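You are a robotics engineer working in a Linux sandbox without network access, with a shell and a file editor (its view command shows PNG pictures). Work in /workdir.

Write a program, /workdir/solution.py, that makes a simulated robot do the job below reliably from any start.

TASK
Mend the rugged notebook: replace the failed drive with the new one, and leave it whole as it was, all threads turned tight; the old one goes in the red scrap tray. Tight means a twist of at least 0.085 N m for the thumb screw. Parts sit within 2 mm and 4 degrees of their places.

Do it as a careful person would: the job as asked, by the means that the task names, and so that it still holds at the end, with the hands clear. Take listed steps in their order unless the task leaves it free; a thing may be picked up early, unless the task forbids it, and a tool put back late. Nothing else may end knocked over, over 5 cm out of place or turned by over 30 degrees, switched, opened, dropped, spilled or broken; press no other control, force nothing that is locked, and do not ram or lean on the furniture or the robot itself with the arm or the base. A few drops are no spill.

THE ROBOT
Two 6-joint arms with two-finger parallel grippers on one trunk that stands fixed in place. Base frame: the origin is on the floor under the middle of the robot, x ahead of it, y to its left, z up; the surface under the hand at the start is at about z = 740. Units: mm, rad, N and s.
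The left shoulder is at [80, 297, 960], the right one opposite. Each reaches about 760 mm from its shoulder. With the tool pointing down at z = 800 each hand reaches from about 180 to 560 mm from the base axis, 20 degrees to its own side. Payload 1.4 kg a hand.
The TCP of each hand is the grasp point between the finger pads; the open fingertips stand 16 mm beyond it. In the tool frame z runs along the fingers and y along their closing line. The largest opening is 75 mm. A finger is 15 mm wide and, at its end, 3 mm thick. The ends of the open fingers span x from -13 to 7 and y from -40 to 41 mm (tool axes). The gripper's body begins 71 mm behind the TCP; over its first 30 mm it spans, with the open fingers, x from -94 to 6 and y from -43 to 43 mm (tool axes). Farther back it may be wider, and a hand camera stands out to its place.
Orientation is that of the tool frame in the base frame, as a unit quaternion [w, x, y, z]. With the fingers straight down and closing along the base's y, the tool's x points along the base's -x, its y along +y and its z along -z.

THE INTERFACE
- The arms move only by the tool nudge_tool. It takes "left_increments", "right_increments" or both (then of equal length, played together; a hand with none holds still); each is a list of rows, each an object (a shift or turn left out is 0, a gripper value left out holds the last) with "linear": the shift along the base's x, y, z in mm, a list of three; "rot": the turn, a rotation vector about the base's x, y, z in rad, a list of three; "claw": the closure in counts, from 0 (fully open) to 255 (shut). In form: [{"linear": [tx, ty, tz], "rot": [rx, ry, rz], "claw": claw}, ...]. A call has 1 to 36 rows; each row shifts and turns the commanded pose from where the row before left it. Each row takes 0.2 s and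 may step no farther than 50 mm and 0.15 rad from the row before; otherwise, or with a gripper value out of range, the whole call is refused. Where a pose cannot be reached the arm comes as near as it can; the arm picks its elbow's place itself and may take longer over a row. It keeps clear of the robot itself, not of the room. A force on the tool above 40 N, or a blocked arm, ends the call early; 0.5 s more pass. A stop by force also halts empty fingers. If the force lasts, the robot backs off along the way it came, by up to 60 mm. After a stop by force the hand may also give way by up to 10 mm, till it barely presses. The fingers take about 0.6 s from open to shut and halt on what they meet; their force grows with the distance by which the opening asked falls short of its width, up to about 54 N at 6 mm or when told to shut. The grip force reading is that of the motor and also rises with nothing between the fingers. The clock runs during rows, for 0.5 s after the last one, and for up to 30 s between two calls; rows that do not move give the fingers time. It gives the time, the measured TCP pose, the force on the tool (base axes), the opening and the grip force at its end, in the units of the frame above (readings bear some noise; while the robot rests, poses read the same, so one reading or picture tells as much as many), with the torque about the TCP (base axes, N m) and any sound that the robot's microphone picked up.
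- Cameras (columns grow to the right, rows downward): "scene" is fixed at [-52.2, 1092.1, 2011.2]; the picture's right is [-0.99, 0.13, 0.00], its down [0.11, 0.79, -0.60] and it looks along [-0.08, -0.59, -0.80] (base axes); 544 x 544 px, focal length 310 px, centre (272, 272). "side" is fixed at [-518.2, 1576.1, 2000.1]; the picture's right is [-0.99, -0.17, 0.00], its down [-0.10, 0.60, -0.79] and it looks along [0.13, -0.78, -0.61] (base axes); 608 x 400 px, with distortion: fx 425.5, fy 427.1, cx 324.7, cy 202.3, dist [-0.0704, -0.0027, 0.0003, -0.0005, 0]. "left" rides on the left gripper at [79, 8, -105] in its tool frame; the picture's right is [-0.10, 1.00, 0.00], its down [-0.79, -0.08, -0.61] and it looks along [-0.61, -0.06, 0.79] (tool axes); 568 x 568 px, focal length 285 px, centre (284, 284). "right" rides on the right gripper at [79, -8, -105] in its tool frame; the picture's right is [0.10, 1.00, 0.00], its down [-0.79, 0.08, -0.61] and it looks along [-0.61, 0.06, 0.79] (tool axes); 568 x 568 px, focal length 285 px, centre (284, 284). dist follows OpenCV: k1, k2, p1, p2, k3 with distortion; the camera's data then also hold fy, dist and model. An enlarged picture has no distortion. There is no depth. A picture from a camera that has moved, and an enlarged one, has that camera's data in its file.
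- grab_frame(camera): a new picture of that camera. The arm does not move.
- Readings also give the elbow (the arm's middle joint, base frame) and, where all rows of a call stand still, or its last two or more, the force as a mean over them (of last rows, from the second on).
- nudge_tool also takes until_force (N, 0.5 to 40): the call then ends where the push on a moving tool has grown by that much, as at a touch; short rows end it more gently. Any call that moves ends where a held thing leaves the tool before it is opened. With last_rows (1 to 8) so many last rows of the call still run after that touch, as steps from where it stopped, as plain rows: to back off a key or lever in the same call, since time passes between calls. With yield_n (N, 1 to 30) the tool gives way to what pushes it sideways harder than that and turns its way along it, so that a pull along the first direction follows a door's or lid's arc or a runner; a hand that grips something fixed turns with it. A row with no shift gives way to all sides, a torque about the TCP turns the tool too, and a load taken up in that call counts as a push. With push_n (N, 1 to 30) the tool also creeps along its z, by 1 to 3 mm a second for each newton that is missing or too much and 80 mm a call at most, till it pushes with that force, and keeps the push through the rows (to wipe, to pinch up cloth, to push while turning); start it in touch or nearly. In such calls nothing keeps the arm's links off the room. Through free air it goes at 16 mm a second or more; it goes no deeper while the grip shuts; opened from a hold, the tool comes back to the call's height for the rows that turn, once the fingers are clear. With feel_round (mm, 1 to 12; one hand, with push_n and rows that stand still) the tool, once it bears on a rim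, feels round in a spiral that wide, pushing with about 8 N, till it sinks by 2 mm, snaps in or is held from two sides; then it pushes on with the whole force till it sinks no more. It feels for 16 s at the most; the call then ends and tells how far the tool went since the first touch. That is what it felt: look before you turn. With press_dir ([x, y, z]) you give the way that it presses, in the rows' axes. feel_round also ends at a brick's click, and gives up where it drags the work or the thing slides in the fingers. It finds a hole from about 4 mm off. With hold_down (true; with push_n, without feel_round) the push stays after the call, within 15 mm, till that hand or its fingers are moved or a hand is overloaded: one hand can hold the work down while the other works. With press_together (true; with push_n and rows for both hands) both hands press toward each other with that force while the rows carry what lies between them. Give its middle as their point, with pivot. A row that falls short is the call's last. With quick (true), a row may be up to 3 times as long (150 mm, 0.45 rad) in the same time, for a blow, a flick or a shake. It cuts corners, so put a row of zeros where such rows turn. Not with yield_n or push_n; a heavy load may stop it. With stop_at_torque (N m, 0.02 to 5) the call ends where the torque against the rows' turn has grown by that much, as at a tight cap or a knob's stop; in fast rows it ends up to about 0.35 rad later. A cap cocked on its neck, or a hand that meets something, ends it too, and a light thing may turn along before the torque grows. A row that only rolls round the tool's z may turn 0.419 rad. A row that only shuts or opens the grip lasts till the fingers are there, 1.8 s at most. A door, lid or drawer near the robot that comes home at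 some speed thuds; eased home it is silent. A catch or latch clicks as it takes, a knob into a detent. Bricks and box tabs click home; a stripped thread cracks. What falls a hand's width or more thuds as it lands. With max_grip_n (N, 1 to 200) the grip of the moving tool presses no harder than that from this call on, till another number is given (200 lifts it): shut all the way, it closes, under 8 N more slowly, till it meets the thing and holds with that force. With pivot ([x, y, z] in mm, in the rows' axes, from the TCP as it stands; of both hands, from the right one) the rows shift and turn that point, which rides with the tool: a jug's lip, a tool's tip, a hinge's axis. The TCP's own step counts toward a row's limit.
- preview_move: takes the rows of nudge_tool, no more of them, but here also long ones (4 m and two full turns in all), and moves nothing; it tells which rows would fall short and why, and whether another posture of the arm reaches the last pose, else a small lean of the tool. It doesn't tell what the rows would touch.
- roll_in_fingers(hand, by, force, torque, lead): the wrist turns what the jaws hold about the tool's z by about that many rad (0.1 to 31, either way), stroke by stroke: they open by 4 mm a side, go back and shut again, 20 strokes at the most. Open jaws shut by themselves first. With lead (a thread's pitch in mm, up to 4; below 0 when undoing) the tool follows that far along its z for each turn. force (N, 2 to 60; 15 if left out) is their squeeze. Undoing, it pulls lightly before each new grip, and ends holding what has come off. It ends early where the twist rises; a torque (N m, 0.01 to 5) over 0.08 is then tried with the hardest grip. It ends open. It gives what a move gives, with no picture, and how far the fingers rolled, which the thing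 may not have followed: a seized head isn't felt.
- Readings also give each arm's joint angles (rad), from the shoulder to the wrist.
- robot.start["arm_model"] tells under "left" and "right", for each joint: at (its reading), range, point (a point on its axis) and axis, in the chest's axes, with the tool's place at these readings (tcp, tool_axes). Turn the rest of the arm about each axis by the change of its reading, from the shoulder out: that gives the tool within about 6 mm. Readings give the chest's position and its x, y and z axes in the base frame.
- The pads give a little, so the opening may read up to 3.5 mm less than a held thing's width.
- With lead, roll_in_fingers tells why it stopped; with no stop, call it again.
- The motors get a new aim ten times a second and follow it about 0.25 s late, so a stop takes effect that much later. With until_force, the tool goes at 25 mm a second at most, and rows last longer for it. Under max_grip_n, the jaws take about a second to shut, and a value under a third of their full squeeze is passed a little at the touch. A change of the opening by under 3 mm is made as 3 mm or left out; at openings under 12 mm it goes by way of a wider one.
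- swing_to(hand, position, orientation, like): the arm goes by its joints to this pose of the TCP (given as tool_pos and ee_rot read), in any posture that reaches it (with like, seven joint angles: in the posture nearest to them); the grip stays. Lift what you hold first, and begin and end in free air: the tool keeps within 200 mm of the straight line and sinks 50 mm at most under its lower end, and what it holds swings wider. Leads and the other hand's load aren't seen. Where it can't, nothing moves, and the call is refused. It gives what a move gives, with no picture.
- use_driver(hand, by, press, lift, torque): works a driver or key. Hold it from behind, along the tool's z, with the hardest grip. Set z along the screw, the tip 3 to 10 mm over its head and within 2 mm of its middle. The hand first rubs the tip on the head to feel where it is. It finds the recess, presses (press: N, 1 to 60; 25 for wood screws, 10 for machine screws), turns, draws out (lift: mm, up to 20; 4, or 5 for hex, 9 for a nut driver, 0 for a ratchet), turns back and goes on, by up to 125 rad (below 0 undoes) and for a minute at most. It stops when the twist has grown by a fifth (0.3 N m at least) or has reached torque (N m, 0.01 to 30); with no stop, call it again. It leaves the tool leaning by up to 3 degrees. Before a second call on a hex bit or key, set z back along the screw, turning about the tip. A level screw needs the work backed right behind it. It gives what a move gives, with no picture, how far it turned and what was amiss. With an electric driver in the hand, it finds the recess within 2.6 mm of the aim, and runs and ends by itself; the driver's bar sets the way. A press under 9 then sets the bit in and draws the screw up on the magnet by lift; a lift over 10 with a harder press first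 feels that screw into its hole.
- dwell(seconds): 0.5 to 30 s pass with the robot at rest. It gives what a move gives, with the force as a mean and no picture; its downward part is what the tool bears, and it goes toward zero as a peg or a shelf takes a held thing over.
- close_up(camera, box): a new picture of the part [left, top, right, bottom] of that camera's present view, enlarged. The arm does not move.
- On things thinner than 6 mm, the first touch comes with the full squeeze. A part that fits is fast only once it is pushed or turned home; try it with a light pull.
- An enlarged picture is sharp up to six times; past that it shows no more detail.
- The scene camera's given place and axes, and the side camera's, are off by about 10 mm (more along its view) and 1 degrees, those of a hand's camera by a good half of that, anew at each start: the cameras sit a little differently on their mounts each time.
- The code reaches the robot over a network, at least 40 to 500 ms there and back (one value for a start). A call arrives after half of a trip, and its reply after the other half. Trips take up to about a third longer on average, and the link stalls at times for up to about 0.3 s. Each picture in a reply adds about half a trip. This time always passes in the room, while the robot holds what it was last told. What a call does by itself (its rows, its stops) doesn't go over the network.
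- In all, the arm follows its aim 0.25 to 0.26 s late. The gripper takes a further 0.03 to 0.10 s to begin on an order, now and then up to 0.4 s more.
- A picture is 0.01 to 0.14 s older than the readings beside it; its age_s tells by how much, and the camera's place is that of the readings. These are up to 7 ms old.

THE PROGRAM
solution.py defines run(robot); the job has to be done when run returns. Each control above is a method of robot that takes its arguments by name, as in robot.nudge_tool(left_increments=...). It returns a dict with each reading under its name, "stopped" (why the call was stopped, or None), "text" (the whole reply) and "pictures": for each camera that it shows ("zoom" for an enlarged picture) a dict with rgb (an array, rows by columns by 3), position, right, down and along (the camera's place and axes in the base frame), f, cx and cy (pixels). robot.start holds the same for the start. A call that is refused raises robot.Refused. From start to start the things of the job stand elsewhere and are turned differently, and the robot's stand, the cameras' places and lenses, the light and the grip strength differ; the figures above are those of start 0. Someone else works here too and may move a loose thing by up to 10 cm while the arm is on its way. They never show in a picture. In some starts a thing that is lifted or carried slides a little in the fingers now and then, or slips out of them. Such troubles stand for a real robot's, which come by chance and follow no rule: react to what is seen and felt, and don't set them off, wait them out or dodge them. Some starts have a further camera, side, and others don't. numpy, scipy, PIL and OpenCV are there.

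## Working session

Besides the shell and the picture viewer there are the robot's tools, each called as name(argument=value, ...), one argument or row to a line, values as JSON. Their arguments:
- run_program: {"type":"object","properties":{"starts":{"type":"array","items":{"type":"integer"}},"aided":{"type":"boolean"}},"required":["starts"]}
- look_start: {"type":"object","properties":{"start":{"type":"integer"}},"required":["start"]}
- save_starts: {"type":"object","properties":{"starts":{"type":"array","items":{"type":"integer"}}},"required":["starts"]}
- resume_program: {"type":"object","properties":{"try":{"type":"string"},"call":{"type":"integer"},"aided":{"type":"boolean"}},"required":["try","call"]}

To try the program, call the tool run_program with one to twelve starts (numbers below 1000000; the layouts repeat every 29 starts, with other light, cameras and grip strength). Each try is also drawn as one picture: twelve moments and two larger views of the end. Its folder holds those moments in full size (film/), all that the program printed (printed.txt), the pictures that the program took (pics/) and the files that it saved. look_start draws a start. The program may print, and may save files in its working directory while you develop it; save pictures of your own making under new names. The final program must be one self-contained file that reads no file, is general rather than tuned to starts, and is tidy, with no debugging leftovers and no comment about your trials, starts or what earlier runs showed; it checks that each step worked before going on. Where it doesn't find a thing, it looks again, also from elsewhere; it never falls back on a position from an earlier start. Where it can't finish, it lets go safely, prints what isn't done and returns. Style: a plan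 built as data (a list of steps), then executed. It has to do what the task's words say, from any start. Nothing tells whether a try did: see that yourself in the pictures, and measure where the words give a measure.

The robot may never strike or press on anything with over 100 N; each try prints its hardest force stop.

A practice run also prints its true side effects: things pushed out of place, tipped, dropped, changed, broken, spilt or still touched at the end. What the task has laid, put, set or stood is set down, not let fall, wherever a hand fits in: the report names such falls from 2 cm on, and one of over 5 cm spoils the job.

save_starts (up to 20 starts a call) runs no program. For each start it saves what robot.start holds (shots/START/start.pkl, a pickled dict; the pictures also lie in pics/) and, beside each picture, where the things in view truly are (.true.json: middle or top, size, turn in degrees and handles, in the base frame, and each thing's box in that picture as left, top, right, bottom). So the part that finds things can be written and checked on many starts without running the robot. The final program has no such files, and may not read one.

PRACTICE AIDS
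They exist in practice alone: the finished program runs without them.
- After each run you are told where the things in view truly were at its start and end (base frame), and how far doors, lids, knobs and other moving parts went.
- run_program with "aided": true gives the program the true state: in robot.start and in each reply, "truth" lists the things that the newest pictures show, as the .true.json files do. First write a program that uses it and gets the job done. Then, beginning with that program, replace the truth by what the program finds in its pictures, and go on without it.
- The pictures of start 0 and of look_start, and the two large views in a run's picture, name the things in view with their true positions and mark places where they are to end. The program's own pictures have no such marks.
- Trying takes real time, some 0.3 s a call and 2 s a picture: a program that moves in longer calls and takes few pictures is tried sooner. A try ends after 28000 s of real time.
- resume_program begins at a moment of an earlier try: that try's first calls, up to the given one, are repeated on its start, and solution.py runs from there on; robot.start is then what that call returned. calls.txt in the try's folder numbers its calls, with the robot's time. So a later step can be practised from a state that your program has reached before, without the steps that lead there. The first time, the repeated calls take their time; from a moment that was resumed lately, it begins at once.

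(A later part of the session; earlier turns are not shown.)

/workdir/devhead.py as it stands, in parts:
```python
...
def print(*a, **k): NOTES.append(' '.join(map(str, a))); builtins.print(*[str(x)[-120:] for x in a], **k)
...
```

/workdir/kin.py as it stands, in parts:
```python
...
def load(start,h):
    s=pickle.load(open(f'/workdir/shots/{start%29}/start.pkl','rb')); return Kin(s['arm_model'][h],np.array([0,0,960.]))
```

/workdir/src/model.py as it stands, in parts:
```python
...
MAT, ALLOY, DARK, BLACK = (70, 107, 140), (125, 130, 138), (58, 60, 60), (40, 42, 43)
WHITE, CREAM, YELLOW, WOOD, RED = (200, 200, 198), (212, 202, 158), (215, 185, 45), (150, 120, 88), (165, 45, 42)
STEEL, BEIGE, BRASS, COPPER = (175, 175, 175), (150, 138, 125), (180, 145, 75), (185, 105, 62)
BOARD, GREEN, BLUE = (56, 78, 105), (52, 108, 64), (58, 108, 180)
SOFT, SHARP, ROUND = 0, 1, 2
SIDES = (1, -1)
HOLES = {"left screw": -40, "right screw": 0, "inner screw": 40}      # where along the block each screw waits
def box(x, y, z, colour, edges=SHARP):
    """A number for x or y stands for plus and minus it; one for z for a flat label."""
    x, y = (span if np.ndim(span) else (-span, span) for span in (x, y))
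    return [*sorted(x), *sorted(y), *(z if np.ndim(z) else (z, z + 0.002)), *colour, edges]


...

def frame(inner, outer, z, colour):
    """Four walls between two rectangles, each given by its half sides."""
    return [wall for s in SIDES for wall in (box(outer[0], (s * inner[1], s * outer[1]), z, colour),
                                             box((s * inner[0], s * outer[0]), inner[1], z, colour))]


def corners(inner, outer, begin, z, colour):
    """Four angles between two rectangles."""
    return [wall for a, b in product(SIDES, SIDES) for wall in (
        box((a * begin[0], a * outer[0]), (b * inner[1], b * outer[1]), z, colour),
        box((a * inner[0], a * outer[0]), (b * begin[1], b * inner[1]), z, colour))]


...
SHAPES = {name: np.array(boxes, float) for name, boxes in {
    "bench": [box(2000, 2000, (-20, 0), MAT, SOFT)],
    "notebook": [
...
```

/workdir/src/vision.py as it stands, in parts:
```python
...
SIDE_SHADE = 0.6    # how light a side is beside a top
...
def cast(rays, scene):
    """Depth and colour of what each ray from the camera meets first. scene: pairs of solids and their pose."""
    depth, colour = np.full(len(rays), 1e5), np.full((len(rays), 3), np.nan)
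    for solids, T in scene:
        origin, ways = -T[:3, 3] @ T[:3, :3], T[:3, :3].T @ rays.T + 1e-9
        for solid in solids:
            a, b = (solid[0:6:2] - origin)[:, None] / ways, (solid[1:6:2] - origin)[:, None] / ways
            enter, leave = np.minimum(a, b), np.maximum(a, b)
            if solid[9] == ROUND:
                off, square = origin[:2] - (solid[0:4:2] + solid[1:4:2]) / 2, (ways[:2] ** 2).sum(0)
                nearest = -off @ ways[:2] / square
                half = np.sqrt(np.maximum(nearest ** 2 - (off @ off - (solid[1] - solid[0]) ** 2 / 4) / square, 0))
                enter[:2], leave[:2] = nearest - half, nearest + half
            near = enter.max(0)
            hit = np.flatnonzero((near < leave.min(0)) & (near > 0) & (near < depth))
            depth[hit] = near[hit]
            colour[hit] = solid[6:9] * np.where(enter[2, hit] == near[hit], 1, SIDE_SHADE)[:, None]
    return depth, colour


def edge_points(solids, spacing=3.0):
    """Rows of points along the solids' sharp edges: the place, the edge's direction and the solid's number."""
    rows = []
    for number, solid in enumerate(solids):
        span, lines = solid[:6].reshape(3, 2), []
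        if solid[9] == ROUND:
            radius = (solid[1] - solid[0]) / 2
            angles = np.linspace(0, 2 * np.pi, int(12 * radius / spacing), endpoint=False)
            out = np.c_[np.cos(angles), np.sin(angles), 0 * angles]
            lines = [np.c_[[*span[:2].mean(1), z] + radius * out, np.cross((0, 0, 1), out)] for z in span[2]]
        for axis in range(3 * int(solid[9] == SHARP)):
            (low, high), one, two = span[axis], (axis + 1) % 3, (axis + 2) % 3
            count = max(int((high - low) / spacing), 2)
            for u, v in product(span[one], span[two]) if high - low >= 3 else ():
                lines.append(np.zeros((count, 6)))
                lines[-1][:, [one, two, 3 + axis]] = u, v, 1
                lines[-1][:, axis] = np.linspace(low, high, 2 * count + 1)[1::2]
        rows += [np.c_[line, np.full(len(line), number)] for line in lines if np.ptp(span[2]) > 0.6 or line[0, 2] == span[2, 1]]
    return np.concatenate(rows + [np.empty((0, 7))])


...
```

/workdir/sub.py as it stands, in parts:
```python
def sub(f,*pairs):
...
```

```bash
cd /workdir && sed -n 291,560p src/job.py
```

```text
                hand.press(self.holding(part, seat), 3, 15)
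                if self.depth(part, seat) < proud:
                    return
        raise Trouble(f"the {part.name} doesn't go into its seat")

    def probe(self, screw, site, depth):
        """Lets a held screw down onto a site, and so much deeper if it can; tells how far it still had to go."""
        hand, point, end = screw.hand, screw.at[:3, 3], Site(site.base, raised(site.at, -depth))
        way = hand.sweep(point) / hand.sweep(point)[2]
        hand.travel(moved(self.holding(screw, site), 6 * way), speed=40)
        self.align(hand, screw, lambda: moved(self.holding(screw, site), 5 * way), 0.5, span=7, point=point, way=way)
        hand.dip(gap(screw.pose, site.pose)[2] + 2, point)
        hand.press(self.holding(screw, end), 3, 15)
        return self.depth(screw, end)

    def plant(self, screw, seat):
        """Sticks a held screw into a hole. A touch beside that first tells how far it stands out of the fingers."""
        hand, entry = screw.hand, SINK[seat.base.name]
        self.fly(hand, self.holding(screw, seat, entry + 25))
        self.see(hand, seat.base)
        height = self.probe(screw, Site(seat.base, moved(seat.at, (0, -7, entry))), 0)
        require(abs(height) < 6, f"the {screw.name} doesn't stand upright in the fingers")
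        screw.at = inv(hand.pose) @ raised(screw.pose, -height)
        ahead = np.cross((seat.at @ inv(screw.at))[:3, 1], (0, 0, 1))
        for shift in (0, 1.2, -1.2, 0, 2.4, -2.4):
            if self.probe(screw, Site(seat.base, moved(seat.at, shift * ahead + (0, 0, entry))), entry) < entry / 2:
                return
        raise Trouble(f"the {screw.name} doesn't go into its hole")

    def click(self, part, seat):
        """Presses a clip-in part till it is heard to snap home, or else withstands a light pull."""
        hand = part.hand
        for force in (16, 24, 31):
            hand.press(self.holding(part, seat), force)
            note("  pressed", force, gap(hand.pose, self.holding(part, seat)) * DEG, hand.force, hand.heard)
            hand.press(self.holding(part, seat), 0, start=force)
            if "snap" in hand.heard:
                return
        start = hand.pose
        hand.drive(hand.line(raised(start, 8), 20), 0, still=2)
        note("  tried", gap(hand.pose, start) * DEG, hand.force)
        require(hand.pose[2, 3] < start[2, 3] + 3, f"the {part.name} doesn't snap home")
        hand.press(start, 0)

    def insert(self, part, seat):
        hand = part.hand
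        if "snap" not in hand.heard:
            (self.plant if part.name in HOLES else self.lower)(part, seat)
            if part.name in CLIPPED:
                self.click(part, seat)
        self.release(part, seat)
        self.loosen(seat.base, 0.5)
        self.see(hand, part)
        beside, over = self.offset(part, seat)
        require(beside < (2 if seat.base is self.notebook else 3.5) and over < 2, f"the {part.name} doesn't sit in its place")

    def carry(self, part, hands, sites):
        """Takes a thing to the first of these sites that suits; goes on with one that is on its way already."""
        if part.hand is None:
            route = self.route(part, hands, sites)
            require(route, f"I find no way for the {part.name}")
            hand, grip, width, part.goal = route
            note("route", part.name, hand.name, width, np.arccos(-grip[2, 2]), part.goal.base.name, part.goal.at[:3, 3], yaw_of(part.goal.at))
            clipped = part.name in CLIPPED and self.seated(part, 10)
            self.grasp(part, hand, grip, width)
            (self.pull if clipped else self.lift)(part)
        (self.insert if part.goal.base.name in SINK else self.put)(part, part.goal)

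    def seated(self, part, within):
        """Whether a part lies this near to its seat in the notebook."""
        return part.base is self.notebook and norm(gap(part.at, self.notebook.at @ SEATS[part.name])[:3]) < within

    def deliver(self, part, sites, last):
        """Takes a thing to one of these sites; where no hand can do that alone, the last hand takes over on the bench."""
        hands = [self.left] if part.base is self.notebook or last is self.left else self.hands
        if part.goal.base is self.bench if part.hand else not self.route(part, hands, sites):
            stops = self.sites(self.right, RIGHT_AREA, part, np.arange(-1.5, 1.6, 0.5))
            grips = (grip for grip, _ in self.grips(part, last) if any(self.reaches(last, site.pose @ grip) for site in sites))
            self.carry(part, [last.other], (stop for grip in grips for stop in stops if self.reaches(last, stop.pose @ grip)))
            hands = [last]
        self.carry(part, hands, sites)

    # -- screws

    def stroke(self, hand, seat):
        """The tilt, and the yaws from and to, with which the hand turns a screw farthest in one stroke."""
        bearing, best = hand.bearing(seat) - yaw_of(seat), (0,)
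        for tilt in (0.25, 0.35, 0.45, 0.55, 0.65, 0.72):
            ends = []
            for way in SIDES:
                yaws = bearing + way * np.arange(0, 1.55, 0.1)
                ends += list(takewhile(lambda yaw: hand.reaches(seat @ pinching((0, 0, 20), yaw, tilt)), yaws))[-1:]
            if ends:
                best = max(best, (ends[0] - ends[1] - 1.5 * tilt, tilt, ends[1], ends[0]))
        require(best[0] > 0, "a screw is out of reach")
        return best[1:]

    def work(self, screw, way):
        """Turns a thumb screw, stroke by stroke: out till it is free (way 1), or in till it is tight (way -1)."""
        hand = self.left
        self.retire(self.right)
        tilt, *ends = self.stroke(hand, self.notebook.at @ SEATS[screw.name])
        begin, end = ends[::way]
        note("stroke", tilt, begin, end)

        def grip(yaw, height):
            return self.notebook.at @ SEATS[screw.name] @ pinching((0, 0, 1 + height), yaw, tilt)

        def arc(first, last, height, pace, hop=0):
            shares = np.linspace(0, 1, int(abs(last - first) / pace) + 2)[1:]
            return hand.track(grip(first + (last - first) * s, height + hop * abs(np.sin(np.pi * s)) ** 0.5) for s in shares)

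        def inspect(first, *others):
            halfway = self.sockets(self.notebook, raised(SEATS[screw.name], THREAD / 2))[0]
            self.seat(screw, halfway, (0.7, 0.7, 3, 0.05, 0.05, 0.01))
            hand.travel(grip(first, 24), opening=50)
            for last, yaw in zip((first, *others), others):
                self.see(hand, self.notebook)
                hand.drive(arc(last, yaw, 24, 0.28), still=3, quick=True)
            self.see(hand, screw)
            note("  screw", gap(screw.at, self.notebook.at @ SEATS[screw.name]) * DEG, truths())
            return (inv(self.notebook.at @ SEATS[screw.name]) @ screw.at)[2, 3]

        def turn(height, squeeze, share=1.0):
            quick, last = bool(0.3 < height < THREAD - 1.2), begin + share * (end - begin)
            hand.arrive(grip(begin, height), 2.8)
            hand.drive(arc(begin, last, height, 0.28 if quick else 0.14), 2.5, 0, still=1, max_grip_n=squeeze, quick=quick)
            width, twist = hand.opening, hand.torque[2]
            note("  turn" if way > 0 else "  screwed", height, squeeze, width, twist, gap(hand.pose, grip(last, height))[:3])
            require(abs(width - HEAD) < 2, f"the fingers have missed the {screw.name}")
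            hand.drive(arc(last, begin, height, 0.28, 3), opening=26, still=1, quick=True)
            note("     back", gap(hand.pose, grip(begin, height))[:3])
            return twist

        self.fly(hand, grip(end, 24))
        height = np.clip(inspect(end, (begin + end) / 2, begin) * (1 if way > 0 else 1.4), 0, THREAD)
        strokes = int(((THREAD - height if way > 0 else height) / PITCH + 0.3) * 2 * np.pi / abs(end - begin)) + 1
        hand.settle(grip(begin, 20), 1.2)
        hand.drive(hand.line(grip(begin, height), 30), opening=26, still=1)
        if way > 0:
            turn(height, FIRM, 0.6)
        for _ in range(strokes):
            height = np.clip(height + (end - begin) / 2 / np.pi * PITCH, 0, THREAD)
            turn(height, LIGHT)
        if way < 0:
            hard = (share for share in (0.6, 0.7, 0.8) * 4 if turn(0, FIRM, share) > TIGHT)
            require(next(hard, None) and next(hard, None), f"the {screw.name} doesn't get tight")
        hand.drive(hand.line(grip(begin, 24), 50), still=1)
        height = inspect(begin, end)
        require(height > THREAD / 2 if way > 0 else height < 1.5, f"the {screw.name} hasn't run its whole way")

    # -- the steps of the plan

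    def undo(self, name):
        self.work(self.parts[name], 1)

    def tighten(self, name):
        screw = self.parts[name]
        if not self.seated(screw, THREAD + 3):
            self.deliver(screw, self.sockets(self.notebook, raised(SEATS[name], LOOSE)), self.left)
        self.work(screw, -1)

    def stow(self, name):
        self.carry(self.parts[name], [self.left], self.sockets(self.parts["block"], placed(0, HOLES[name], 16)))

    def remove(self, name):
        self.carry(self.parts[name], [self.left], self.sites(self.left, LEFT_AREA, self.parts[name], (QUARTER, 0)))

    def stack(self, name, other):
        spots = [placed(0, y, 3.6, yaw) for yaw in (-QUARTER, 0, QUARTER, np.pi) for y in (75, -75)]
        self.carry(self.parts[name], [self.left], [Site(self.parts[other], T) for T in spots])

    def seek(self, name, place):
        self.find(self.parts[name], self.right, apply(self.notebook.at, (*place, 0)))

    def install(self, name):
        self.deliver(self.parts[name], [Site(self.notebook, SEATS[name])], self.left)

    def scrap(self, name):
        """Lays a thing in the tray: flat in its middle or, for want of reach, toward a corner and on its near edge first."""
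        part, tray = self.parts[name], self.parts["tray"]
        spots = [placed(0, 0, 4, side) @ pose((x - 34, y, 0), (0, -tip, 0)) @ placed(34, 0, 0, yaw)
                 for x, y, tip in ((0, 0, 0), *((7 * tip - 11, -15, tip) for tip in (0, 0.2, 0.4, 0.48, 0.56)))
                 for side, yaw in product((0, np.pi), repeat=2)]
        if part.base is not tray:
            self.deliver(part, [Site(tray, T) for T in spots], self.right)

    def finish(self):
        """Sets back what a hand still holds, and takes both hands clear."""
        for hand in sorted(self.hands, key=lambda hand: hand.pose[2, 3]):
            part = self.held(hand)
            if part:
                self.fly(hand, self.holding(part, part.origin, 25))
                hand.press(self.holding(part, part.origin), 2)
                self.release(part, part.origin)
            elif hand.pose[2, 3] < SAFE:
                self.withdraw(hand)
            self.retire(hand)

    # -- mishaps

    def recover(self, trouble):
        """Frees the hands, and looks for what has slipped out of them or isn't where it was."""
        for hand in self.hands:
            part = self.held(hand)
            if part and hand.opening < 2:
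                self.drop(part)
            elif part and norm(gap(hand.pose, self.holding(part, part.origin))[:3]) < 6:
                self.release(part, part.origin)
            elif not part and hand.pose[2, 3] < SAFE:
                self.withdraw(hand)
        if isinstance(trouble, Unseen) and not trouble.part.hand:
            part, hand = trouble.part, trouble.hand
            if part.base is self.notebook:
                self.find(self.notebook, hand, self.notebook.at[:3, 3], 150)
            if part.base is not self.notebook or part.name in GRIPS and self.look(hand, part):
                self.find(part, hand, part.at[:3, 3], 150, {BENCH, round(part.at[2, 3] / 3 - BENCH / 3) * 3 + BENCH})

    def drop(self, part):
        """Looks for a thing that has slipped out of the fingers, below where that happened."""
        hand, fell, origin = part.hand, part.pose, part.origin.pose
        self.suppose(part, placed(*fell[:2, 3], BENCH, yaw_of(fell)), hand, True)
        self.withdraw(hand)
        middle = (fell[:3, 3] + origin[:3, 3]) / 2
        self.find(part, hand, middle, norm(fell[:3, 3] - middle) + 80, (BENCH + 10, BENCH + 38), [raised(origin, 3)])

    def attempt(self, action, *arguments):
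        """Does a step of the plan, anew after each mishap; tells whether it is done."""
        trouble = None
        for _ in range(ATTEMPTS):
            try:
                if trouble:
                    self.recover(trouble)
                action(self, *arguments)
                return True
            except (Trouble, self.robot.Refused, np.linalg.LinAlgError) as mishap:
                print(mishap)
                mark(self, f"trouble{Spy.n}")
                trouble = mishap
        return False


PLAN = [
    ("find the notebook", Job.survey),
    ("find the screw block", Job.seek, "block", (-25, -265)),
    ("take out the battery", Job.remove, "battery"),
    ("undo the cover's left screw", Job.undo, "left screw"),
    ("put it in the block", Job.stow, "left screw"),
    ("undo the cover's right screw", Job.undo, "right screw"),
    ("put it in the block", Job.stow, "right screw"),
    ("take off the cover", Job.remove, "cover"),
    ("undo the caddy's screw", Job.undo, "inner screw"),
    ("put it in the block", Job.stow, "inner screw"),
    ("take off the caddy and lay it on the cover", Job.stack, "caddy", "cover"),
    ("find the new drive", Job.seek, "new drive", (-140, -280)),
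    ("find the scrap tray", Job.seek, "tray", (60, -300)),
    ("put the failed drive in the tray", Job.scrap, "old drive"),
    ("fit the new drive", Job.install, "new drive"),
    ("fit the caddy", Job.install, "caddy"),
    ("fit the caddy's screw and tighten it", Job.tighten, "inner screw"),
    ("fit the cover", Job.install, "cover"),
    ("fit the cover's left screw and tighten it", Job.tighten, "left screw"),
    ("fit the cover's right screw and tighten it", Job.tighten, "right screw"),
    ("fit the battery", Job.install, "battery"),
]
```

```bash
cd /workdir && for f in build.py e.py ehead.py devhead.py dev.py rep.sh ev.sh tpl.py sub.py; do echo "=== $f"; cat $f; done
```

```text
=== build.py
# build.py [try mark] : src + devhead + e.py -> solution.py (dev); e.py defines main(job)
import sys,pickle,base64,zlib,os
SRC=['head','model0','geom','model','hand','vision','world','job']
def source(): return '\n\n'.join(open(f'/workdir/src/{f}.py').read() for f in SRC if os.path.exists(f'/workdir/src/{f}.py'))
if __name__=='__main__':
    s=source()+'\n\n'+open('/workdir/devhead.py').read()+open('/workdir/ehead.py').read()+open('/workdir/e.py').read(); state='None'
    if len(sys.argv)>2:
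        d=pickle.load(open(f'/workdir/runs/{sys.argv[1]}/log.pkl','rb'))['marks'][sys.argv[2]]; print('resume at call',d['n'])
        state=repr(base64.b64encode(zlib.compress(pickle.dumps(d))))
    s+=f'''
STATE={state}
def run(robot):
    robot=Spy(robot)
    job=load(robot,pickle.loads(zlib.decompress(base64.b64decode(STATE)))) if STATE else Job(robot)
    try: main(job)
    except Exception:
        import traceback; print(traceback.format_exc())
    mark(job,'end'); flush()
'''
    compile(s,'solution.py','exec'); open('/workdir/solution.py','w').write(s)
=== e.py
def main(job):
    steps(job,0); step(job,'fin','finish',Job.finish)
=== ehead.py
DEG=np.array([1,1,1,57.3,57.3,57.3])
def last(): return Spy.log[-1][3]
def truths(*names):
    for l in Spy.log[::-1]:
        if l[1]=='grab_frame':
            return [(t['name'],t['centre'],t['yaw'],t['tilt']) for t in l[3].get('truth',[]) if 'centre' in t and any(n in t['name'] for n in names or ('screw',)) and 'block' not in t['name'] and 'driver' not in t['name']]
def step(job,k,text,action,*args):
    t=time.process_time(); ok=job.attempt(action,*args); note('#### done' if ok else '#### FAILED',k,text,'cpu',time.process_time()-t,'time',[l[3]['time_s'] for l in Spy.log if 'time_s' in l[3]][-1],truths('drive','caddy','cover','battery','thumb screw')); mark(job,str(k))
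    assert ok
def steps(job,first,stop=99):
    for k,(text,action,*args) in list(enumerate(PLAN))[first:stop]: step(job,k,text,action,*args)
=== devhead.py
import pickle, base64, zlib, time
np.set_printoptions(precision=2, suppress=True, linewidth=220)
def _f(a):
    if isinstance(a, dict): return ' '.join(f'{getattr(k,"name",k)}:{_f(v)}' for k, v in a.items())
    if isinstance(a, (float, np.floating)): return f'{a:.2f}'
    return str(a)
class Spy:
    n = 0
    log = []
    def __init__(s, robot): s._r = robot; s.start = robot.start; s.Refused = robot.Refused
    def __getattr__(s, k):
        def call(**kw):
            r = getattr(s._r, k)(**kw); Spy.n += 1
            Spy.log.append((Spy.n, k, kw, {a: b for a, b in r.items() if a != 'pictures'}))
            if r.get('stopped'): note('STOP', r['stopped'][:150])
            extra = [a for a in r if 'sound' in a or 'out of reach' in a or 'heard' in a]
            if extra: note('EXTRA', {a: r[a] for a in extra})
            return r
        return call
import builtins
NOTES = []
def note(*a): NOTES.append(' '.join([f'[{Spy.n}]', *map(_f, a)]))
def print(*a, **k): NOTES.append(' '.join(map(str, a))); builtins.print(*[str(x)[-120:] for x in a], **k)
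def dump(job, small=False):
    job.age(); doubt=job.doubt; k=len(ERROR_SPREAD)
    if small:
        M=block_diag(job.left.sway(), job.right.sway(), np.eye(job.size-2*k)); doubt=M@doubt@M.T
    hs = [{k: v for k, v in h.__dict__.items() if k not in ('robot', 'other')} for h in job.hands]
    ps = {n: {**{k: v for k, v in p.__dict__.items() if k not in ('boxes', 'rows', 'hand', 'slot', 'base', 'body', 'corners', 'origin', 'goal')}, 'sites': [x and (x.base.name, x.at) for x in (p.origin, p.goal)], 'base': p.base and p.base.name, 'hand': p.hand and p.hand.name, 'slot': p.slot} for n, p in job.parts.items()}
    return pickle.loads(pickle.dumps(dict(n=Spy.n, hands=hs, parts=ps, doubt=doubt, small=small, memo=getattr(job, 'memo', None))))
def load(robot, d, cls=None):
    job = object.__new__(cls or Job); job.robot = robot; job.hands = []; k=len(ERROR_SPREAD); old=len(d['hands'][0]['error'])==15
    for h in d['hands']:
        H = object.__new__(Hand); H.__dict__.update(pickle.loads(pickle.dumps(h))); H.robot = robot; job.hands.append(H)
    job.slots = {hand: slice(k * i, k * i + k) for i, hand in enumerate(job.hands)}
    job.parts = {name: Part(name, boxes, slice(2*k + 6 * i, 2*k + 6 + 6 * i)) for i, (name, boxes) in enumerate(SHAPES.items())}
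    job.size = 2*k + 6 * len(SHAPES); E=np.eye(k,6,-6) if d.get('small') else np.eye(k)[:,[12,13,14,*range(12)]] if old else np.eye(k)
    M = block_diag(E,E,np.eye(job.size-2*k)); job.doubt = M @ d['doubt'] @ M.T
    if old:
        for H in job.hands: H.error=E@H.error; H.wander=E@H.wander+np.r_[np.zeros(15),ERROR_SPREAD[15:]**2]
    for n, p in d['parts'].items():
        P = job.parts[n]
        P.__dict__.update({k: v for k, v in p.items() if k not in ('hand', 'slot', 'base', 'sites')}); P.origin, P.goal = [x and Site(job.parts[x[0]], x[1]) for x in p.get('sites', [None, None])]; P.base = job.parts.get(p.get('base')); P.hand = {None: None, 'left': job.hands[0], 'right': job.hands[1]}[p['hand']]
    job.left, job.right = job.hands; job.left.other, job.right.other = job.right, job.left; job.bench, job.notebook = job.parts['bench'], job.parts['notebook']
    job.memo = d.get('memo'); Spy.n = d['n']
    return job
MARKS = {}
SHORT = []
VIEWS = {}
def mark(job, name): MARKS[name] = d = dump(job); d['doubt'] = d['doubt'] if name.isdigit() or 'trouble' in name else None; note('== mark', name)
_view = World.view
def _spied_view(self, hand):
    v = _view(self, hand); VIEWS[Spy.n] = (hand.name, dump(self, True)); return v
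World.view = _spied_view
def flush(): open('notes.txt','w').write('\n'.join(NOTES)+'\n'); pickle.dump(dict(log=Spy.log, marks=MARKS, views=VIEWS, short=SHORT), open('log.pkl', 'wb'))
=== dev.py
import glob,json,os,sys
from PIL import Image
import build
exec(build.source()); exec(open('/workdir/devhead.py').read()); print=builtins.print
def loadpic(fn):
    c=json.load(open(fn[:-4]+'.json')); c['rgb']=np.array(Image.open(fn).convert('RGB')); return c
def runlog(run): return pickle.load(open(f'/workdir/runs/{run}/log.pkl','rb'))
def save(im,fn='/tmp/a.png'): Image.fromarray(np.ascontiguousarray(im)).save(fn)
def picfile(run,n,log):
    ns=[l[0] for l in log['log'] if l[1] in('grab_frame','close_up')]
    fs=[f for f in sorted(glob.glob(f'/workdir/runs/{run}/pics/*.png'),key=lambda f:int(os.path.basename(f).split('_')[0])) if not os.path.basename(f).startswith('000')]
    return fs[len(fs)-len(ns)+ns.index(n)]
def getview(run,n,log=None):
    log=log or runlog(run); h,d=log['views'][n]; job=load(None,d); hand=job.hands[h=='right']
    v=View(loadpic(picfile(run,n,log)))
    for piece in gripper(hand.opening): v.hide(apply(inv(hand.mount),piece),int(5*v.f/285))
    return job,hand,v
def bright(rgb): return np.clip(255*(np.clip(rgb,0,255)/255)**0.7,0,255).astype(np.uint8)
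def overlay(job,hand,view,k=2,sets=None):
    im=cv2.resize(bright(view.rgb),None,fx=k,fy=k,interpolation=cv2.INTER_CUBIC)
    im[cv2.resize(view.hidden,None,fx=k,fy=k)>0,2]//=2
    sets=sets if sets is not None else [(e,inv(hand.mount)@job.relative(p,hand)[0]) for p,e in job.outline(hand,view).items()]
    for e,T in sets:
        for p,m in zip(e.project(T)[1],e.misses(T,2)[0]):
            col=(255,0,0) if not np.isfinite(m) else (0,255,0) if abs(m)<.6 else (255,200,0)
            cv2.circle(im,tuple(np.round(((p+.5)*k-.5)*16).astype(int)),16,col,-1,cv2.LINE_AA,4)
    return im[::-1,::-1]
def ortho(view,T,z,x0,x1,y0,y1,k=4):
    X,Y=np.meshgrid(np.arange(x1,x0,-1/k),np.arange(y1,y0,-1/k),indexing='ij')
    P=apply(T,np.dstack([X,Y,np.full_like(X,z)])); px=view.pixels(P).astype(np.float32)
    return cv2.remap(bright(view.rgb),px[...,0],px[...,1],cv2.INTER_CUBIC)
def gridded(im,x0,x1,y0,y1,k,grid=10):
    im=im.copy()
    for x in range(int(np.ceil(x0/grid))*grid,x1,grid):
        r=int(round((x1-x)*k)); cv2.putText(im,str(x),(0,r+4),0,.35,(255,0,255))
        for y in range(int(np.ceil(y0/grid))*grid,y1,grid):
            c=int(round((y1-y)*k)); cv2.drawMarker(im,(c,r),(255,0,255),cv2.MARKER_CROSS,4,1)
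    for y in range(int(np.ceil(y0/grid))*grid,y1,grid):
        if k*grid>=35 or y%(2*grid)==0: cv2.putText(im,str(y),(int((y1-y)*k)-10,10),0,.35,(255,0,255))
    return im
=== rep.sh
#!/bin/bash
# rep.sh run [from-call] : compact log
awk -v n="${2:-0}" '{ if (match($0,/^\[[0-9]+\]/)) c=substr($0,2,RLENGTH-2)+0; if (c>=n) print }' /workdir/runs/$1/notes.txt | grep -v "^\[[0-9]*\]  *\(turn\|back\) \|== mark\|^ *[~^]*$\|t=time.process\|def main\|try: main" | sed "s/thumb screw/S/g; s/service cover/cover/; s/clip-in //; s/rugged //; s/\.0\b//g; s/'//g; s/notebook:/nb:/" | cut -c1-${3:-230}
=== ev.sh
#!/bin/bash
# ev.sh NNN : events of a batch
for d in /workdir/runs/$1_*; do echo "=== $(basename $d)"; grep -v "^\[" $d/notes.txt | grep -v "^ \|^$\|^Traceback" | cut -c1-150 | uniq -c | head -12; grep "STOP\|FAILED\|blocked\|out of reach\|thud" $d/notes.txt | cut -c1-150 | head -12; grep "#### done" $d/notes.txt | tail -1 | cut -c1-90; done
=== tpl.py
import re
RX=re.compile(r'\$([a-z][a-z0-9]*)(=(-?[\d.]*\d))?')
def read():
    t=open('/workdir/model.tpl').read(); return t,{m[1]:float(m[3]) for m in RX.finditer(t) if m[3]}
def fill(t,P,nd=None): return RX.sub(lambda m: (f'{round(P[m[1]],nd):g}' if nd else f'({P[m[1]]!r})'),t)
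def write(P=None):
    t,P0=read(); P=P or P0
    open('/workdir/model.tpl','w').write(RX.sub(lambda m: f'${m[1]}={round(P[m[1]],1):g}' if m[3] else m[0],t))
    open('/workdir/src/model.py','w').write(fill(t,P,1))
if __name__=='__main__': write()
=== sub.py
def sub(f,*pairs):
    f='/workdir/'+f; s=open(f).read()
    for p in pairs:
        if len(p)==3:
            a,z,b=p; assert s.count(a)==1,(f,a,s.count(a)); i=s.index(a); j=s.index(z,i+1) if z else len(s); s=s[:i]+b+s[j:]
        else:
            a,b=p; assert s.count(a)==1,(f,a,s.count(a)); s=s.replace(a,b)
    open(f,'w').write(s)
```

```bash
cd /workdir && for f in estat.py erep.py zoom.py shares.py; do echo "=== $f"; cat $f; done; ls /tmp/estat* ; ls runs | tail -8; nproc; free -g
```

```text
=== estat.py
# estat.py run... : per-edge rates and bias after the fit -> /tmp/estat_RUN.pkl
exec(open("/workdir/dev.py").read())
for run in sys.argv[1:]:
    L=runlog(run); out=[]; shares=[]
    for n in sorted(L['views'])[::1]:
        job,hand,v=getview(run,n,L)
        if job.notebook.base is None: continue
        for p in job.parts.values():
            if p.hand is hand: job.loosen(p,0.5)
        met=job.fit(hand,v); shares.append((n,{p.name:m for p,m in met.items()}))
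        for p,e in job.outline(hand,v).items():
            T=inv(hand.mount)@job.relative(p,hand)[0]; m,sl=e.misses(T,4); at,px,ac=e.project(T)
            out.append((n,p.name,met.get(p,0),e.points,e.ways,e.owners,m,sl[:,:3],e.weights,v.colours(px-2.5*ac),v.colours(px+2.5*ac),e.change))
    pickle.dump((out,shares),open(f'/tmp/estat_{run}.pkl','wb'))
=== erep.py
exec(open("/workdir/dev.py").read())
from collections import defaultdict
E=defaultdict(list)
for f in glob.glob('/tmp/estat_*.pkl'):
    out,sh=pickle.load(open(f,'rb'))
    for n,name,met,pts,ways,own,m,sl,w,c0,c1,ch in out:
        if met<0.3 and name!='tray' or name not in [a.replace('_',' ') for a in sys.argv[2:]]: continue
        B=SHAPES[name]
        for i in range(len(m)):
            b=B[int(own[i])]; ax=np.abs(ways[i]).argmax()
            key=(name,int(own[i]),'flank' if ax==2 else f'z{pts[i,2]:.1f}') if b[9]==ROUND else (name,int(own[i]),' '.join('*' if k==ax else f'{pts[i,k]:.1f}' for k in range(3)))
            s=sl[i].copy()
            if b[9]==ROUND: r=pts[i,:2]-b[:4].reshape(2,2).mean(1); s=np.array([s[:2]@r/norm(r),0,s[2]])
            crease=np.ptp(ch[i])<1e-6 and abs(w[i]*1.4-0.885)<0.01
            E[key+('C' if crease else '',)].append((m[i],*s,np.log((c1[i]+5)/(c0[i]+5))@ch[i],w[i]*1.4))
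for key in sorted(E):
    a=np.array(E[key])
    if len(a)<int(sys.argv[1]): continue
    ok=np.isfinite(a[:,0]); rate=(np.abs(a[ok,0])<1.2).sum()/len(a); d=np.zeros(3)
    if ok.sum()>10:
        for _ in range(8):
            w=1/(1+((a[ok,0]-a[ok,1:4]@d)/1.0)**2); A=a[ok,1:4]; d=np.linalg.solve(A.T*w@A+0.03*w.sum()*np.eye(3),A.T*w@a[ok,0])
    if rate<0.7 or np.abs(d).max()>0.3: print(*key[1:],'| n',len(a),f'found {ok.mean():.2f} met {rate:.2f} d',d,f'con {np.median(a[:,4]):.2f}/{np.median(a[:,5]):.2f}')
=== zoom.py
# zoom.py run (n part x y z half)... : enlarged crops round a point of a part, raw and with the fitted edges
exec(open("/workdir/dev.py").read())
run=sys.argv[1]; L=runlog(run); ims=[]; a=sys.argv[2:]
for i in range(0,len(a),6):
    n=int(a[i]); job,hand,v=getview(run,n,L); job.fit(hand,v); P=job.parts[a[i+1].replace('_',' ')]; half=int(a[i+5]); k=max(280//half,1)
    sets=[(e,inv(hand.mount)@job.relative(p,hand)[0]) for p,e in job.outline(hand,v).items()]; v.hidden[:]=0
    c=np.clip((v.pixels(apply(inv(hand.pose@hand.mount)@P.pose,[float(x) for x in a[i+2:i+5]]))*k).astype(int),280,568*k-280)
    ims.append(np.vstack([overlay(job,hand,v,k,s)[::-1,::-1][c[1]-200:c[1]+200,c[0]-280:c[0]+280][::-1,::-1] for s in ([],sets)]))
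save(np.hstack(ims))
=== shares.py
exec(open('/workdir/dev.py').read())
from collections import defaultdict

R=defaultdict(list); rng=np.random.default_rng(0)
for run in sys.argv[1:]:
    L=runlog(run)
    for n in L['views']:
        job,hand,v=getview(run,n,L)
        if job.notebook.at is None or n<14: continue
        s=job.snapshot(); met=job.fit(hand,v)
        for p,m in met.items(): R[p.name].append((round(m,2),run[-7:],n))
        job.restore(s)
        c=[p for p in met if p.name in('cover','battery','caddy','old drive','new drive','tray')]
        if c:
            p=c[rng.integers(len(c))]; a=rng.uniform(0,6.3); d=rng.uniform(12,40); p.at=stepped(p.at,[d*np.cos(a),d*np.sin(a),0,0,0,0]); m=job.fit(hand,v).get(p)
            if m is not None: R['off '+p.name].append((round(m,2),run[-7:],n))
for k,v in sorted(R.items()):
    v=sorted((float(a),b,c) for a,b,c in v); print(k,len(v),'median',v[len(v)//2][0],v[-4:] if 'off' in k else v[:5])
/tmp/estat_043_start0.pkl
/tmp/estat_043_start20.pkl
/tmp/estat_043_start4.pkl
/tmp/estat_043_start8.pkl
041_start20
041_start4
042_start13
042_start20
043_start0
043_start20
043_start4
043_start8
2
               total        used        free      shared  buff/cache   available
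Mem:               3           0           2           0           0           3
Swap:              0           0           0
```

```bash
cd /workdir && export OMP_NUM_THREADS=1; python erep.py 400 notebook | cut -c1-130; echo; python erep.py 200 cover caddy battery left_screw inner_screw | cut -c1-130
```

```text
0 * 119.5 46.0 C | n 2303 found 1.00 met 0.45 d [-0.    0.54 -1.69] con 0.80/0.88
1 88.5 * 46.0 C | n 12013 found 0.93 met 0.10 d [-0.95  0.   -0.87] con 0.43/0.88
2 * -119.5 46.0  | n 6051 found 1.00 met 0.95 d [-0.   -0.    0.34] con 1.46/1.40
2 * -119.5 46.0 C | n 4404 found 1.00 met 0.38 d [ 0.   -0.87 -1.68] con 0.89/0.88
4 * 145.0 6.0  | n 3558 found 0.99 met 0.53 d [-0.   -0.37  1.15] con 1.18/1.10
5 * -145.0 6.0  | n 3779 found 0.99 met 0.31 d [0.   0.2  1.83] con 0.68/1.10
6 107.0 * 46.0  | n 2436 found 0.61 met 0.49 d [ 0.26 -0.   -0.01] con 0.32/0.61
7 -45.1 * 46.0  | n 8483 found 1.00 met 0.88 d [-0.08  0.   -0.55] con 1.39/1.37
7 -45.1 * 46.0 C | n 7212 found 1.00 met 0.50 d [-0.17  0.   -0.99] con 0.53/0.88
8 -107.0 * 46.0 C | n 3964 found 0.22 met 0.18 d [-0.2  -0.    0.01] con -0.06/0.88
8 -107.0 * 6.0  | n 4270 found 0.99 met 0.84 d [ 0.18 -0.    0.88] con 1.37/1.10
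9 * 107.1 46.0  | n 613 found 1.00 met 0.94 d [ 0.   -0.59 -0.14] con 1.75/1.37
9 * 107.1 46.0 C | n 964 found 0.99 met 0.46 d [ 0.   -1.73 -1.24] con 0.85/0.88
10 * -107.1 46.0  | n 1313 found 1.00 met 0.54 d [0.   0.47 0.16] con 1.67/1.37
10 * -107.1 46.0 C | n 1510 found 0.95 met 0.29 d [ 0.   -0.08 -2.34] con 0.53/0.88
11 * -107.1 27.3  | n 1030 found 0.54 met 0.15 d [ 0.   -0.02  1.98] con -0.25/0.49
11 * 107.1 27.3  | n 589 found 0.79 met 0.60 d [ 0.   -0.49  0.55] con 0.28/0.49
11 -100.0 * 27.3  | n 8621 found 0.96 met 0.47 d [ 0.91 -0.    0.94] con 0.50/0.49
12 * 37.0 46.0  | n 1009 found 0.99 met 0.89 d [-0.   -0.15  0.32] con 0.63/0.70
12 * 83.5 46.0  | n 693 found 1.00 met 0.94 d [-0.   -0.33  0.3 ] con 0.64/0.70
12 104.4 * 46.0  | n 3829 found 0.95 met 0.66 d [-0.7   0.    0.43] con 0.46/0.70
18 * -145.0 26.0  | n 660 found 1.00 met 0.87 d [-0.   -0.36  0.24] con 1.25/1.40
20 * -145.0 26.0  | n 628 found 0.99 met 0.89 d [ 0.   -0.38  0.24] con 1.22/1.40
21 * 145.0 26.0  | n 669 found 1.00 met 0.99 d [-0.    0.31  0.22] con 1.26/1.40
22 * -145.0 26.0  | n 590 found 1.00 met 0.92 d [-0.   -0.37  0.23] con 1.08/1.40
23 * 145.0 26.0  | n 643 found 1.00 met 0.94 d [-0.    0.37  0.25] con 1.30/1.40
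24 * -145.0 26.0  | n 575 found 0.98 met 0.88 d [ 0.   -0.35  0.11] con 0.85/1.40
31 * 119.5 43.1  | n 1620 found 1.00 met 0.37 d [-0.   -0.67  1.73] con 1.44/1.10
32 83.5 * 43.1 C | n 10861 found 0.91 met 0.58 d [-0.22  0.    0.29] con 0.37/0.88
32 88.5 * 43.1  | n 10290 found 1.00 met 0.69 d [-0.31  0.    0.75] con 1.45/1.10
33 * -114.1 43.1  | n 2202 found 0.34 met 0.15 d [-0.    0.42 -0.3 ] con 0.13/1.40
33 * -114.1 43.1 C | n 4072 found 0.92 met 0.72 d [-0.   -0.56 -0.61] con 0.81/0.88
33 * -119.5 43.1  | n 2989 found 1.00 met 0.15 d [0.   0.95 1.95] con 1.23/1.10
34 -31.5 * 43.1  | n 4071 found 0.84 met 0.27 d [-0.08  0.   -0.95] con 0.41/1.40
34 -31.5 * 43.1 C | n 6728 found 1.00 met 0.66 d [-0.49 -0.   -0.09] con 0.82/0.88
34 -36.5 * 43.1  | n 6269 found 1.00 met 0.79 d [ 0.37 -0.    0.81] con 1.51/1.10
35 * -4.5 21.6  | n 3943 found 0.56 met 0.35 d [ 0.   -0.35 -0.25] con 0.12/0.99
36 * -4.5 21.6  | n 3943 found 0.56 met 0.35 d [ 0.   -0.35 -0.25] con 0.12/0.99
37 * 7.2 25.6  | n 816 found 0.70 met 0.60 d [-0.   -0.21 -0.44] con 0.27/0.60
37 * 76.0 25.6  | n 771 found 0.51 met 0.44 d [-0.    0.45 -0.23] con 0.23/0.60
37 79.6 * 25.6  | n 2747 found 0.97 met 0.47 d [ 0.48  0.   -1.01] con 0.42/1.40
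38 * 16.3 25.6  | n 444 found 1.00 met 0.94 d [-0.   -0.15  0.32] con 1.60/1.40
38 68.8 * 25.6  | n 2382 found 1.00 met 0.92 d [-0.42  0.    0.83] con 1.29/1.40
41 * 64.8 31.6 C | n 775 found 1.00 met 0.98 d [ 0.   -0.05 -0.34] con 1.45/0.88
41 18.2 * 31.6  | n 710 found 1.00 met 0.94 d [ 0.34  0.   -0.25] con 2.28/1.40
43 z21.6  | n 785 found 0.94 met 0.16 d [-0.7   0.    1.39] con 0.28/1.08
43 z43.1 C | n 819 found 1.00 met 0.98 d [-0.37  0.   -0.3 ] con 1.51/0.88
44 flank  | n 970 found 0.84 met 0.46 d [-0.04  0.   -0.  ] con 1.18/1.40
44 z21.6  | n 1497 found 0.44 met 0.24 d [-0.63  0.   -1.05] con -0.03/1.20
44 z43.1 C | n 1444 found 1.00 met 0.71 d [0.39 0.   0.1 ] con 0.80/0.88
45 flank  | n 609 found 0.65 met 0.35 d [-0.63  0.    0.  ] con 0.36/1.08
45 z21.6  | n 1516 found 0.52 met 0.01 d [-0.93  0.    1.69] con 0.14/1.08
45 z30.7  | n 897 found 0.99 met 0.88 d [-0.32  0.    0.4 ] con 0.96/1.36
45 z30.7 C | n 554 found 0.99 met 0.62 d [-0.64  0.   -0.3 ] con 1.06/0.88
46 * -6.4 21.6  | n 440 found 0.97 met 0.61 d [-0.    0.48  0.73] con 1.23/1.40
50 * -6.4 21.6  | n 466 found 1.00 met 0.68 d [ 0.   -0.11 -0.53] con 1.50/1.40
50 * -6.4 27.3 C | n 436 found 0.86 met 0.85 d [ 0.   -0.11 -0.41] con 1.08/0.88
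54 * -6.4 21.6  | n 860 found 0.94 met 0.38 d [-0.   -0.3  -1.13] con 0.62/1.40

0 * 104.8 0.0  | n 494 found 1.00 met 0.53 d [0.   0.05 1.26] con 0.77/1.40
0 -26.0 * 0.0  | n 307 found 1.00 met 0.53 d [0.37 0.   0.91] con 1.38/1.40
0 26.0 * 0.0  | n 1761 found 0.94 met 0.62 d [0.07 0.   1.01] con 0.52/1.40
1 * 102.2 26.2 C | n 336 found 0.79 met 0.41 d [0.   0.58 1.73] con 0.20/0.88
1 * 102.2 28.4 C | n 345 found 0.03 met 0.00 d [-0.    4.05  6.28] con -0.18/0.88
1 -23.2 * 26.2 C | n 523 found 0.16 met 0.13 d [0.01 0.   0.4 ] con -0.79/0.88
1 -23.2 * 28.4  | n 686 found 0.73 met 0.56 d [-0.72  0.    0.17] con 1.05/0.61
1 -23.2 * 28.4 C | n 661 found 0.86 met 0.50 d [-0.71  0.   -0.29] con 0.33/0.88
1 23.2 * 26.2 C | n 1382 found 0.00 met 0.00 d [0. 0. 0.] con -0.16/0.88
1 23.2 * 28.4  | n 821 found 0.92 met 0.86 d [ 0.84  0.   -0.37] con 0.93/1.04
1 23.2 * 28.4 C | n 1357 found 0.58 met 0.21 d [ 0.79 -0.   -0.1 ] con 0.18/0.88
3 * 36.1 22.0 C | n 240 found 0.97 met 0.93 d [-0.   -0.    0.35] con 0.90/0.88
3 * 53.9 18.3  | n 313 found 0.89 met 0.83 d [-0.    0.06  0.37] con 0.61/1.40
4 * -36.1 18.3  | n 208 found 0.95 met 0.94 d [-0.    0.33  0.64] con 0.68/1.40
1 -26.8 * 12.2  | n 2308 found 0.86 met 0.44 d [-0.14  0.   -0.07] con 0.40/0.73
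1 -38.5 * 11.0  | n 236 found 0.76 met 0.26 d [ 0.31  0.   -1.47] con 0.92/1.29
5 -38.5 * 0.0  | n 779 found 0.96 met 0.56 d [-0.02 -0.    0.89] con 0.98/0.49
8 -8.1 * 12.2 C | n 226 found 0.89 met 0.70 d [ 0.01 -0.   -0.13] con 0.65/0.88
9 * -36.9 21.0 C | n 409 found 1.00 met 0.97 d [-0.   -0.34 -0.46] con 0.91/0.88
0 * -118.0 3.6  | n 2885 found 1.00 met 0.65 d [-0.   -1.51 -0.56] con 0.86/1.04
0 * 118.0 0.0  | n 650 found 1.00 met 1.00 d [-0.    0.01  0.31] con 0.88/1.40
0 * 118.0 3.6  | n 1172 found 0.69 met 0.52 d [ 0.   -0.13  0.35] con 0.07/0.61
0 -61.2 * 3.6  | n 3592 found 0.91 met 0.70 d [ 0.12 -0.    0.37] con 0.52/1.04
2 * -31.6 12.1  | n 425 found 1.00 met 0.84 d [-0.    0.09  0.64] con 0.64/0.61
2 -5.8 * 12.1  | n 1059 found 0.67 met 0.47 d [ 0.01 -0.    0.29] con 0.22/0.61
2 -5.8 * 12.1 C | n 3037 found 0.98 met 0.83 d [ 0.21  0.   -0.4 ] con 0.57/0.88
2 5.8 * 12.1 C | n 221 found 0.75 met 0.05 d [ 0.13 -0.    2.39] con 0.52/0.88
2 5.8 * 3.6  | n 256 found 0.75 met 0.36 d [-0.67 -0.   -0.71] con 0.37/1.40
2 5.8 31.6 *  | n 314 found 0.97 met 0.39 d [-0.35 -0.41  0.  ] con 0.64/1.40
0 flank  | n 517 found 0.51 met 0.47 d [0.1 0.  0. ] con 0.20/0.42
0 z0.0  | n 1118 found 0.55 met 0.51 d [-0.    0.   -0.18] con 0.19/0.42
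0 z8.1  | n 1928 found 1.00 met 0.95 d [-0.2   0.    0.52] con 0.97/0.80
0 flank  | n 1350 found 0.56 met 0.46 d [0.12 0.   0.  ] con 0.21/0.42
0 z0.0  | n 2902 found 0.72 met 0.67 d [-0.03  0.   -0.2 ] con 0.27/0.42
0 z8.1  | n 3484 found 0.97 met 0.88 d [-0.15  0.    0.32] con 0.77/0.80
```

```bash
cd /workdir && export OMP_NUM_THREADS=1; mkdir -p old/src6 && cp src/*.py model.tpl old/src6/ && mkdir -p /tmp/es0 && cp /tmp/estat_*.pkl /tmp/es0/ && python - <<'E'
from sub import sub
sub('model.tpl',
("SOFT, SHARP, ROUND = 0, 1, 2\n","SOFT, SHARP, BLUNT, ROUND = range(4)     # which edges of a box show: none, all, its outline, those of a cylinder in it\n"),
("STEEL, BEIGE, BRASS, COPPER = (175, 175, 175)","STEEL, BEIGE, BRASS, COPPER = (200, 190, 172)"),
('''def frame(inner, outer, z, colour):''','''def corners(''','''def frame(inner, outer, *rest):
    """Four walls between two rectangles, each given by its half sides."""
    return [wall for s in SIDES for wall in (box(outer[0], (s * inner[1], s * outer[1]), *rest),
                                             box((s * inner[0], s * outer[0]), inner[1], *rest))]


'''),
("box($dw=34.1, ($dy0=-48.6, $dys=46), (0, $dh=9.6), body), box($dw, ($dys, $dy1=50), (0, $dh), YELLOW)","box($dw=34.6, ($dy0=-49.5, $dys=46), (0, $dh=9.5), body, BLUNT), box($dw, ($dys, $dy1=50), (0, $dh), YELLOW, BLUNT)"),
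("$dly0=-37,","$dly0=-36,"),
("(-20, 0), MAT","(-20, -1.5), MAT"),
("(66, 130), (6, $rim=46), ALLOY)","(66, 130), ($lz=44.3, $rim=46), ALLOY, BLUNT)"),
("s * $ny=145), (6, $rim), ALLOY)","s * $ny=145), ($nz=7.3, $rim), ALLOY)"),
("box(x, 130, (6, $rim), ALLOY)","box(x, 130, ($nz, $rim), ALLOY, BLUNT)"),
("s * 130), (6, $rim), ALLOY) for s in SIDES),\n        box(($bx0, $bx1), $by, (6, $bz=27.3), DARK)","s * 130), (6, $rim), ALLOY, BLUNT) for s in SIDES),\n        box(($bx0, $bx1), $by, (6, $bz=27.3), DARK, SOFT)"),
("$jx1=104.4","$jx1=103.8"),
("($rx, $ry), (6, $lz=43.1), BLACK)","(66, 130), (6, $lz), BLACK, SOFT)"),
("(6, $pz=21.6), BOARD), box((-32, 84), (-115, $py), (6, $pz), ALLOY)","(6, $pz=21), BOARD, SOFT), box((-32, 84), (-115, $py), (6, $pz), ALLOY, SOFT)"),
("$pr=5.9, ($pz, $lz), BRASS)","$pr=5.7, (6, 43), BRASS)"),
("$pr, ($pz, $iz=30.7)","$pr, (6, $iz=30.7)"),
("($pz, $qz=27.3)","(6, $qz=27.3)"),("($pz, $qzy=26.1)","(6, $qzy=26.1)"),
("(0, $bhs=26.2), DARK), box($bwt=23.2, $blt=102.2, ($bhs, $bh=28.4), DARK)","(1, $bhs=26.2), DARK, BLUNT), box($bwt=23.9, $blt=102.6, ($bhs, $bh=28.4), DARK, BLUNT)"),
("(0, $tz=20.4), RED)","(2, $tz=24), RED, BLUNT)"),
)
sub('src/vision.py',
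("np.where(enter[2, hit] == near[hit], 1, SIDE_SHADE)","np.where((enter[2, hit] == near[hit]) | (solid[9] == BLUNT), 1, SIDE_SHADE)"),
("range(3 * int(solid[9] == SHARP))","range(3 * int(solid[9] in (SHARP, BLUNT)))"))
E
python tpl.py; sed -i "s/sorted(L\['views'\])\[::1\]/sorted(L['views'])[::1]/" estat.py
cat > es.sh <<'E'
#!/bin/bash
export OMP_NUM_THREADS=1; cd /workdir
python estat.py 043_start0 043_start8 & python estat.py 043_start4 043_start20; wait
python - <<'F'
import pickle,glob,numpy as np
from collections import defaultdict
for d in ('/tmp/es0','/tmp'):
    R=defaultdict(list)
    for f in glob.glob(d+'/estat_*.pkl'):
        for n,s in pickle.load(open(f,'rb'))[1]:
            for k,v in s.items(): R[k].append(v)
    print(d); 
    for k,v in sorted(R.items()): print(f'  {k:12s}',len(v),np.percentile(v,[0,2,10,50]).round(2))
F
E
chmod +x es.sh; time ./es.sh
```

```text
/tmp/es0
  battery      222 [0.01 0.19 0.47 0.85]
  block        358 [0.   0.13 0.5  0.84]
  caddy        140 [0.17 0.27 0.79 0.94]
  cover        376 [0.04 0.41 0.67 0.92]
  inner screw  149 [0.1  0.4  0.59 0.96]
  left screw   286 [0.03 0.23 0.57 0.85]
  new drive    238 [0.3  0.48 0.52 0.73]
  notebook     682 [0.   0.22 0.46 0.67]
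  old drive    296 [0.08 0.34 0.67 0.88]
  right screw  290 [0.04 0.22 0.46 0.85]
  tray         244 [0.01 0.05 0.1  0.47]
/tmp
  battery      214 [0.01 0.41 0.67 0.93]
  block        358 [0.   0.14 0.39 0.84]
  caddy        140 [0.02 0.52 0.74 0.89]
  cover        376 [0.04 0.45 0.68 0.91]
  inner screw  146 [0.16 0.39 0.67 1.  ]
  left screw   278 [0.05 0.23 0.54 0.9 ]
  new drive    241 [0.15 0.31 0.58 0.74]
  notebook     679 [0.   0.27 0.48 0.81]
  old drive    300 [0.02 0.33 0.72 0.9 ]
  right screw  287 [0.07 0.25 0.47 0.87]
  tray         266 [0.   0.   0.   0.42]
real	5m45.858s
user	9m48.987s
sys	0m6.679s
```

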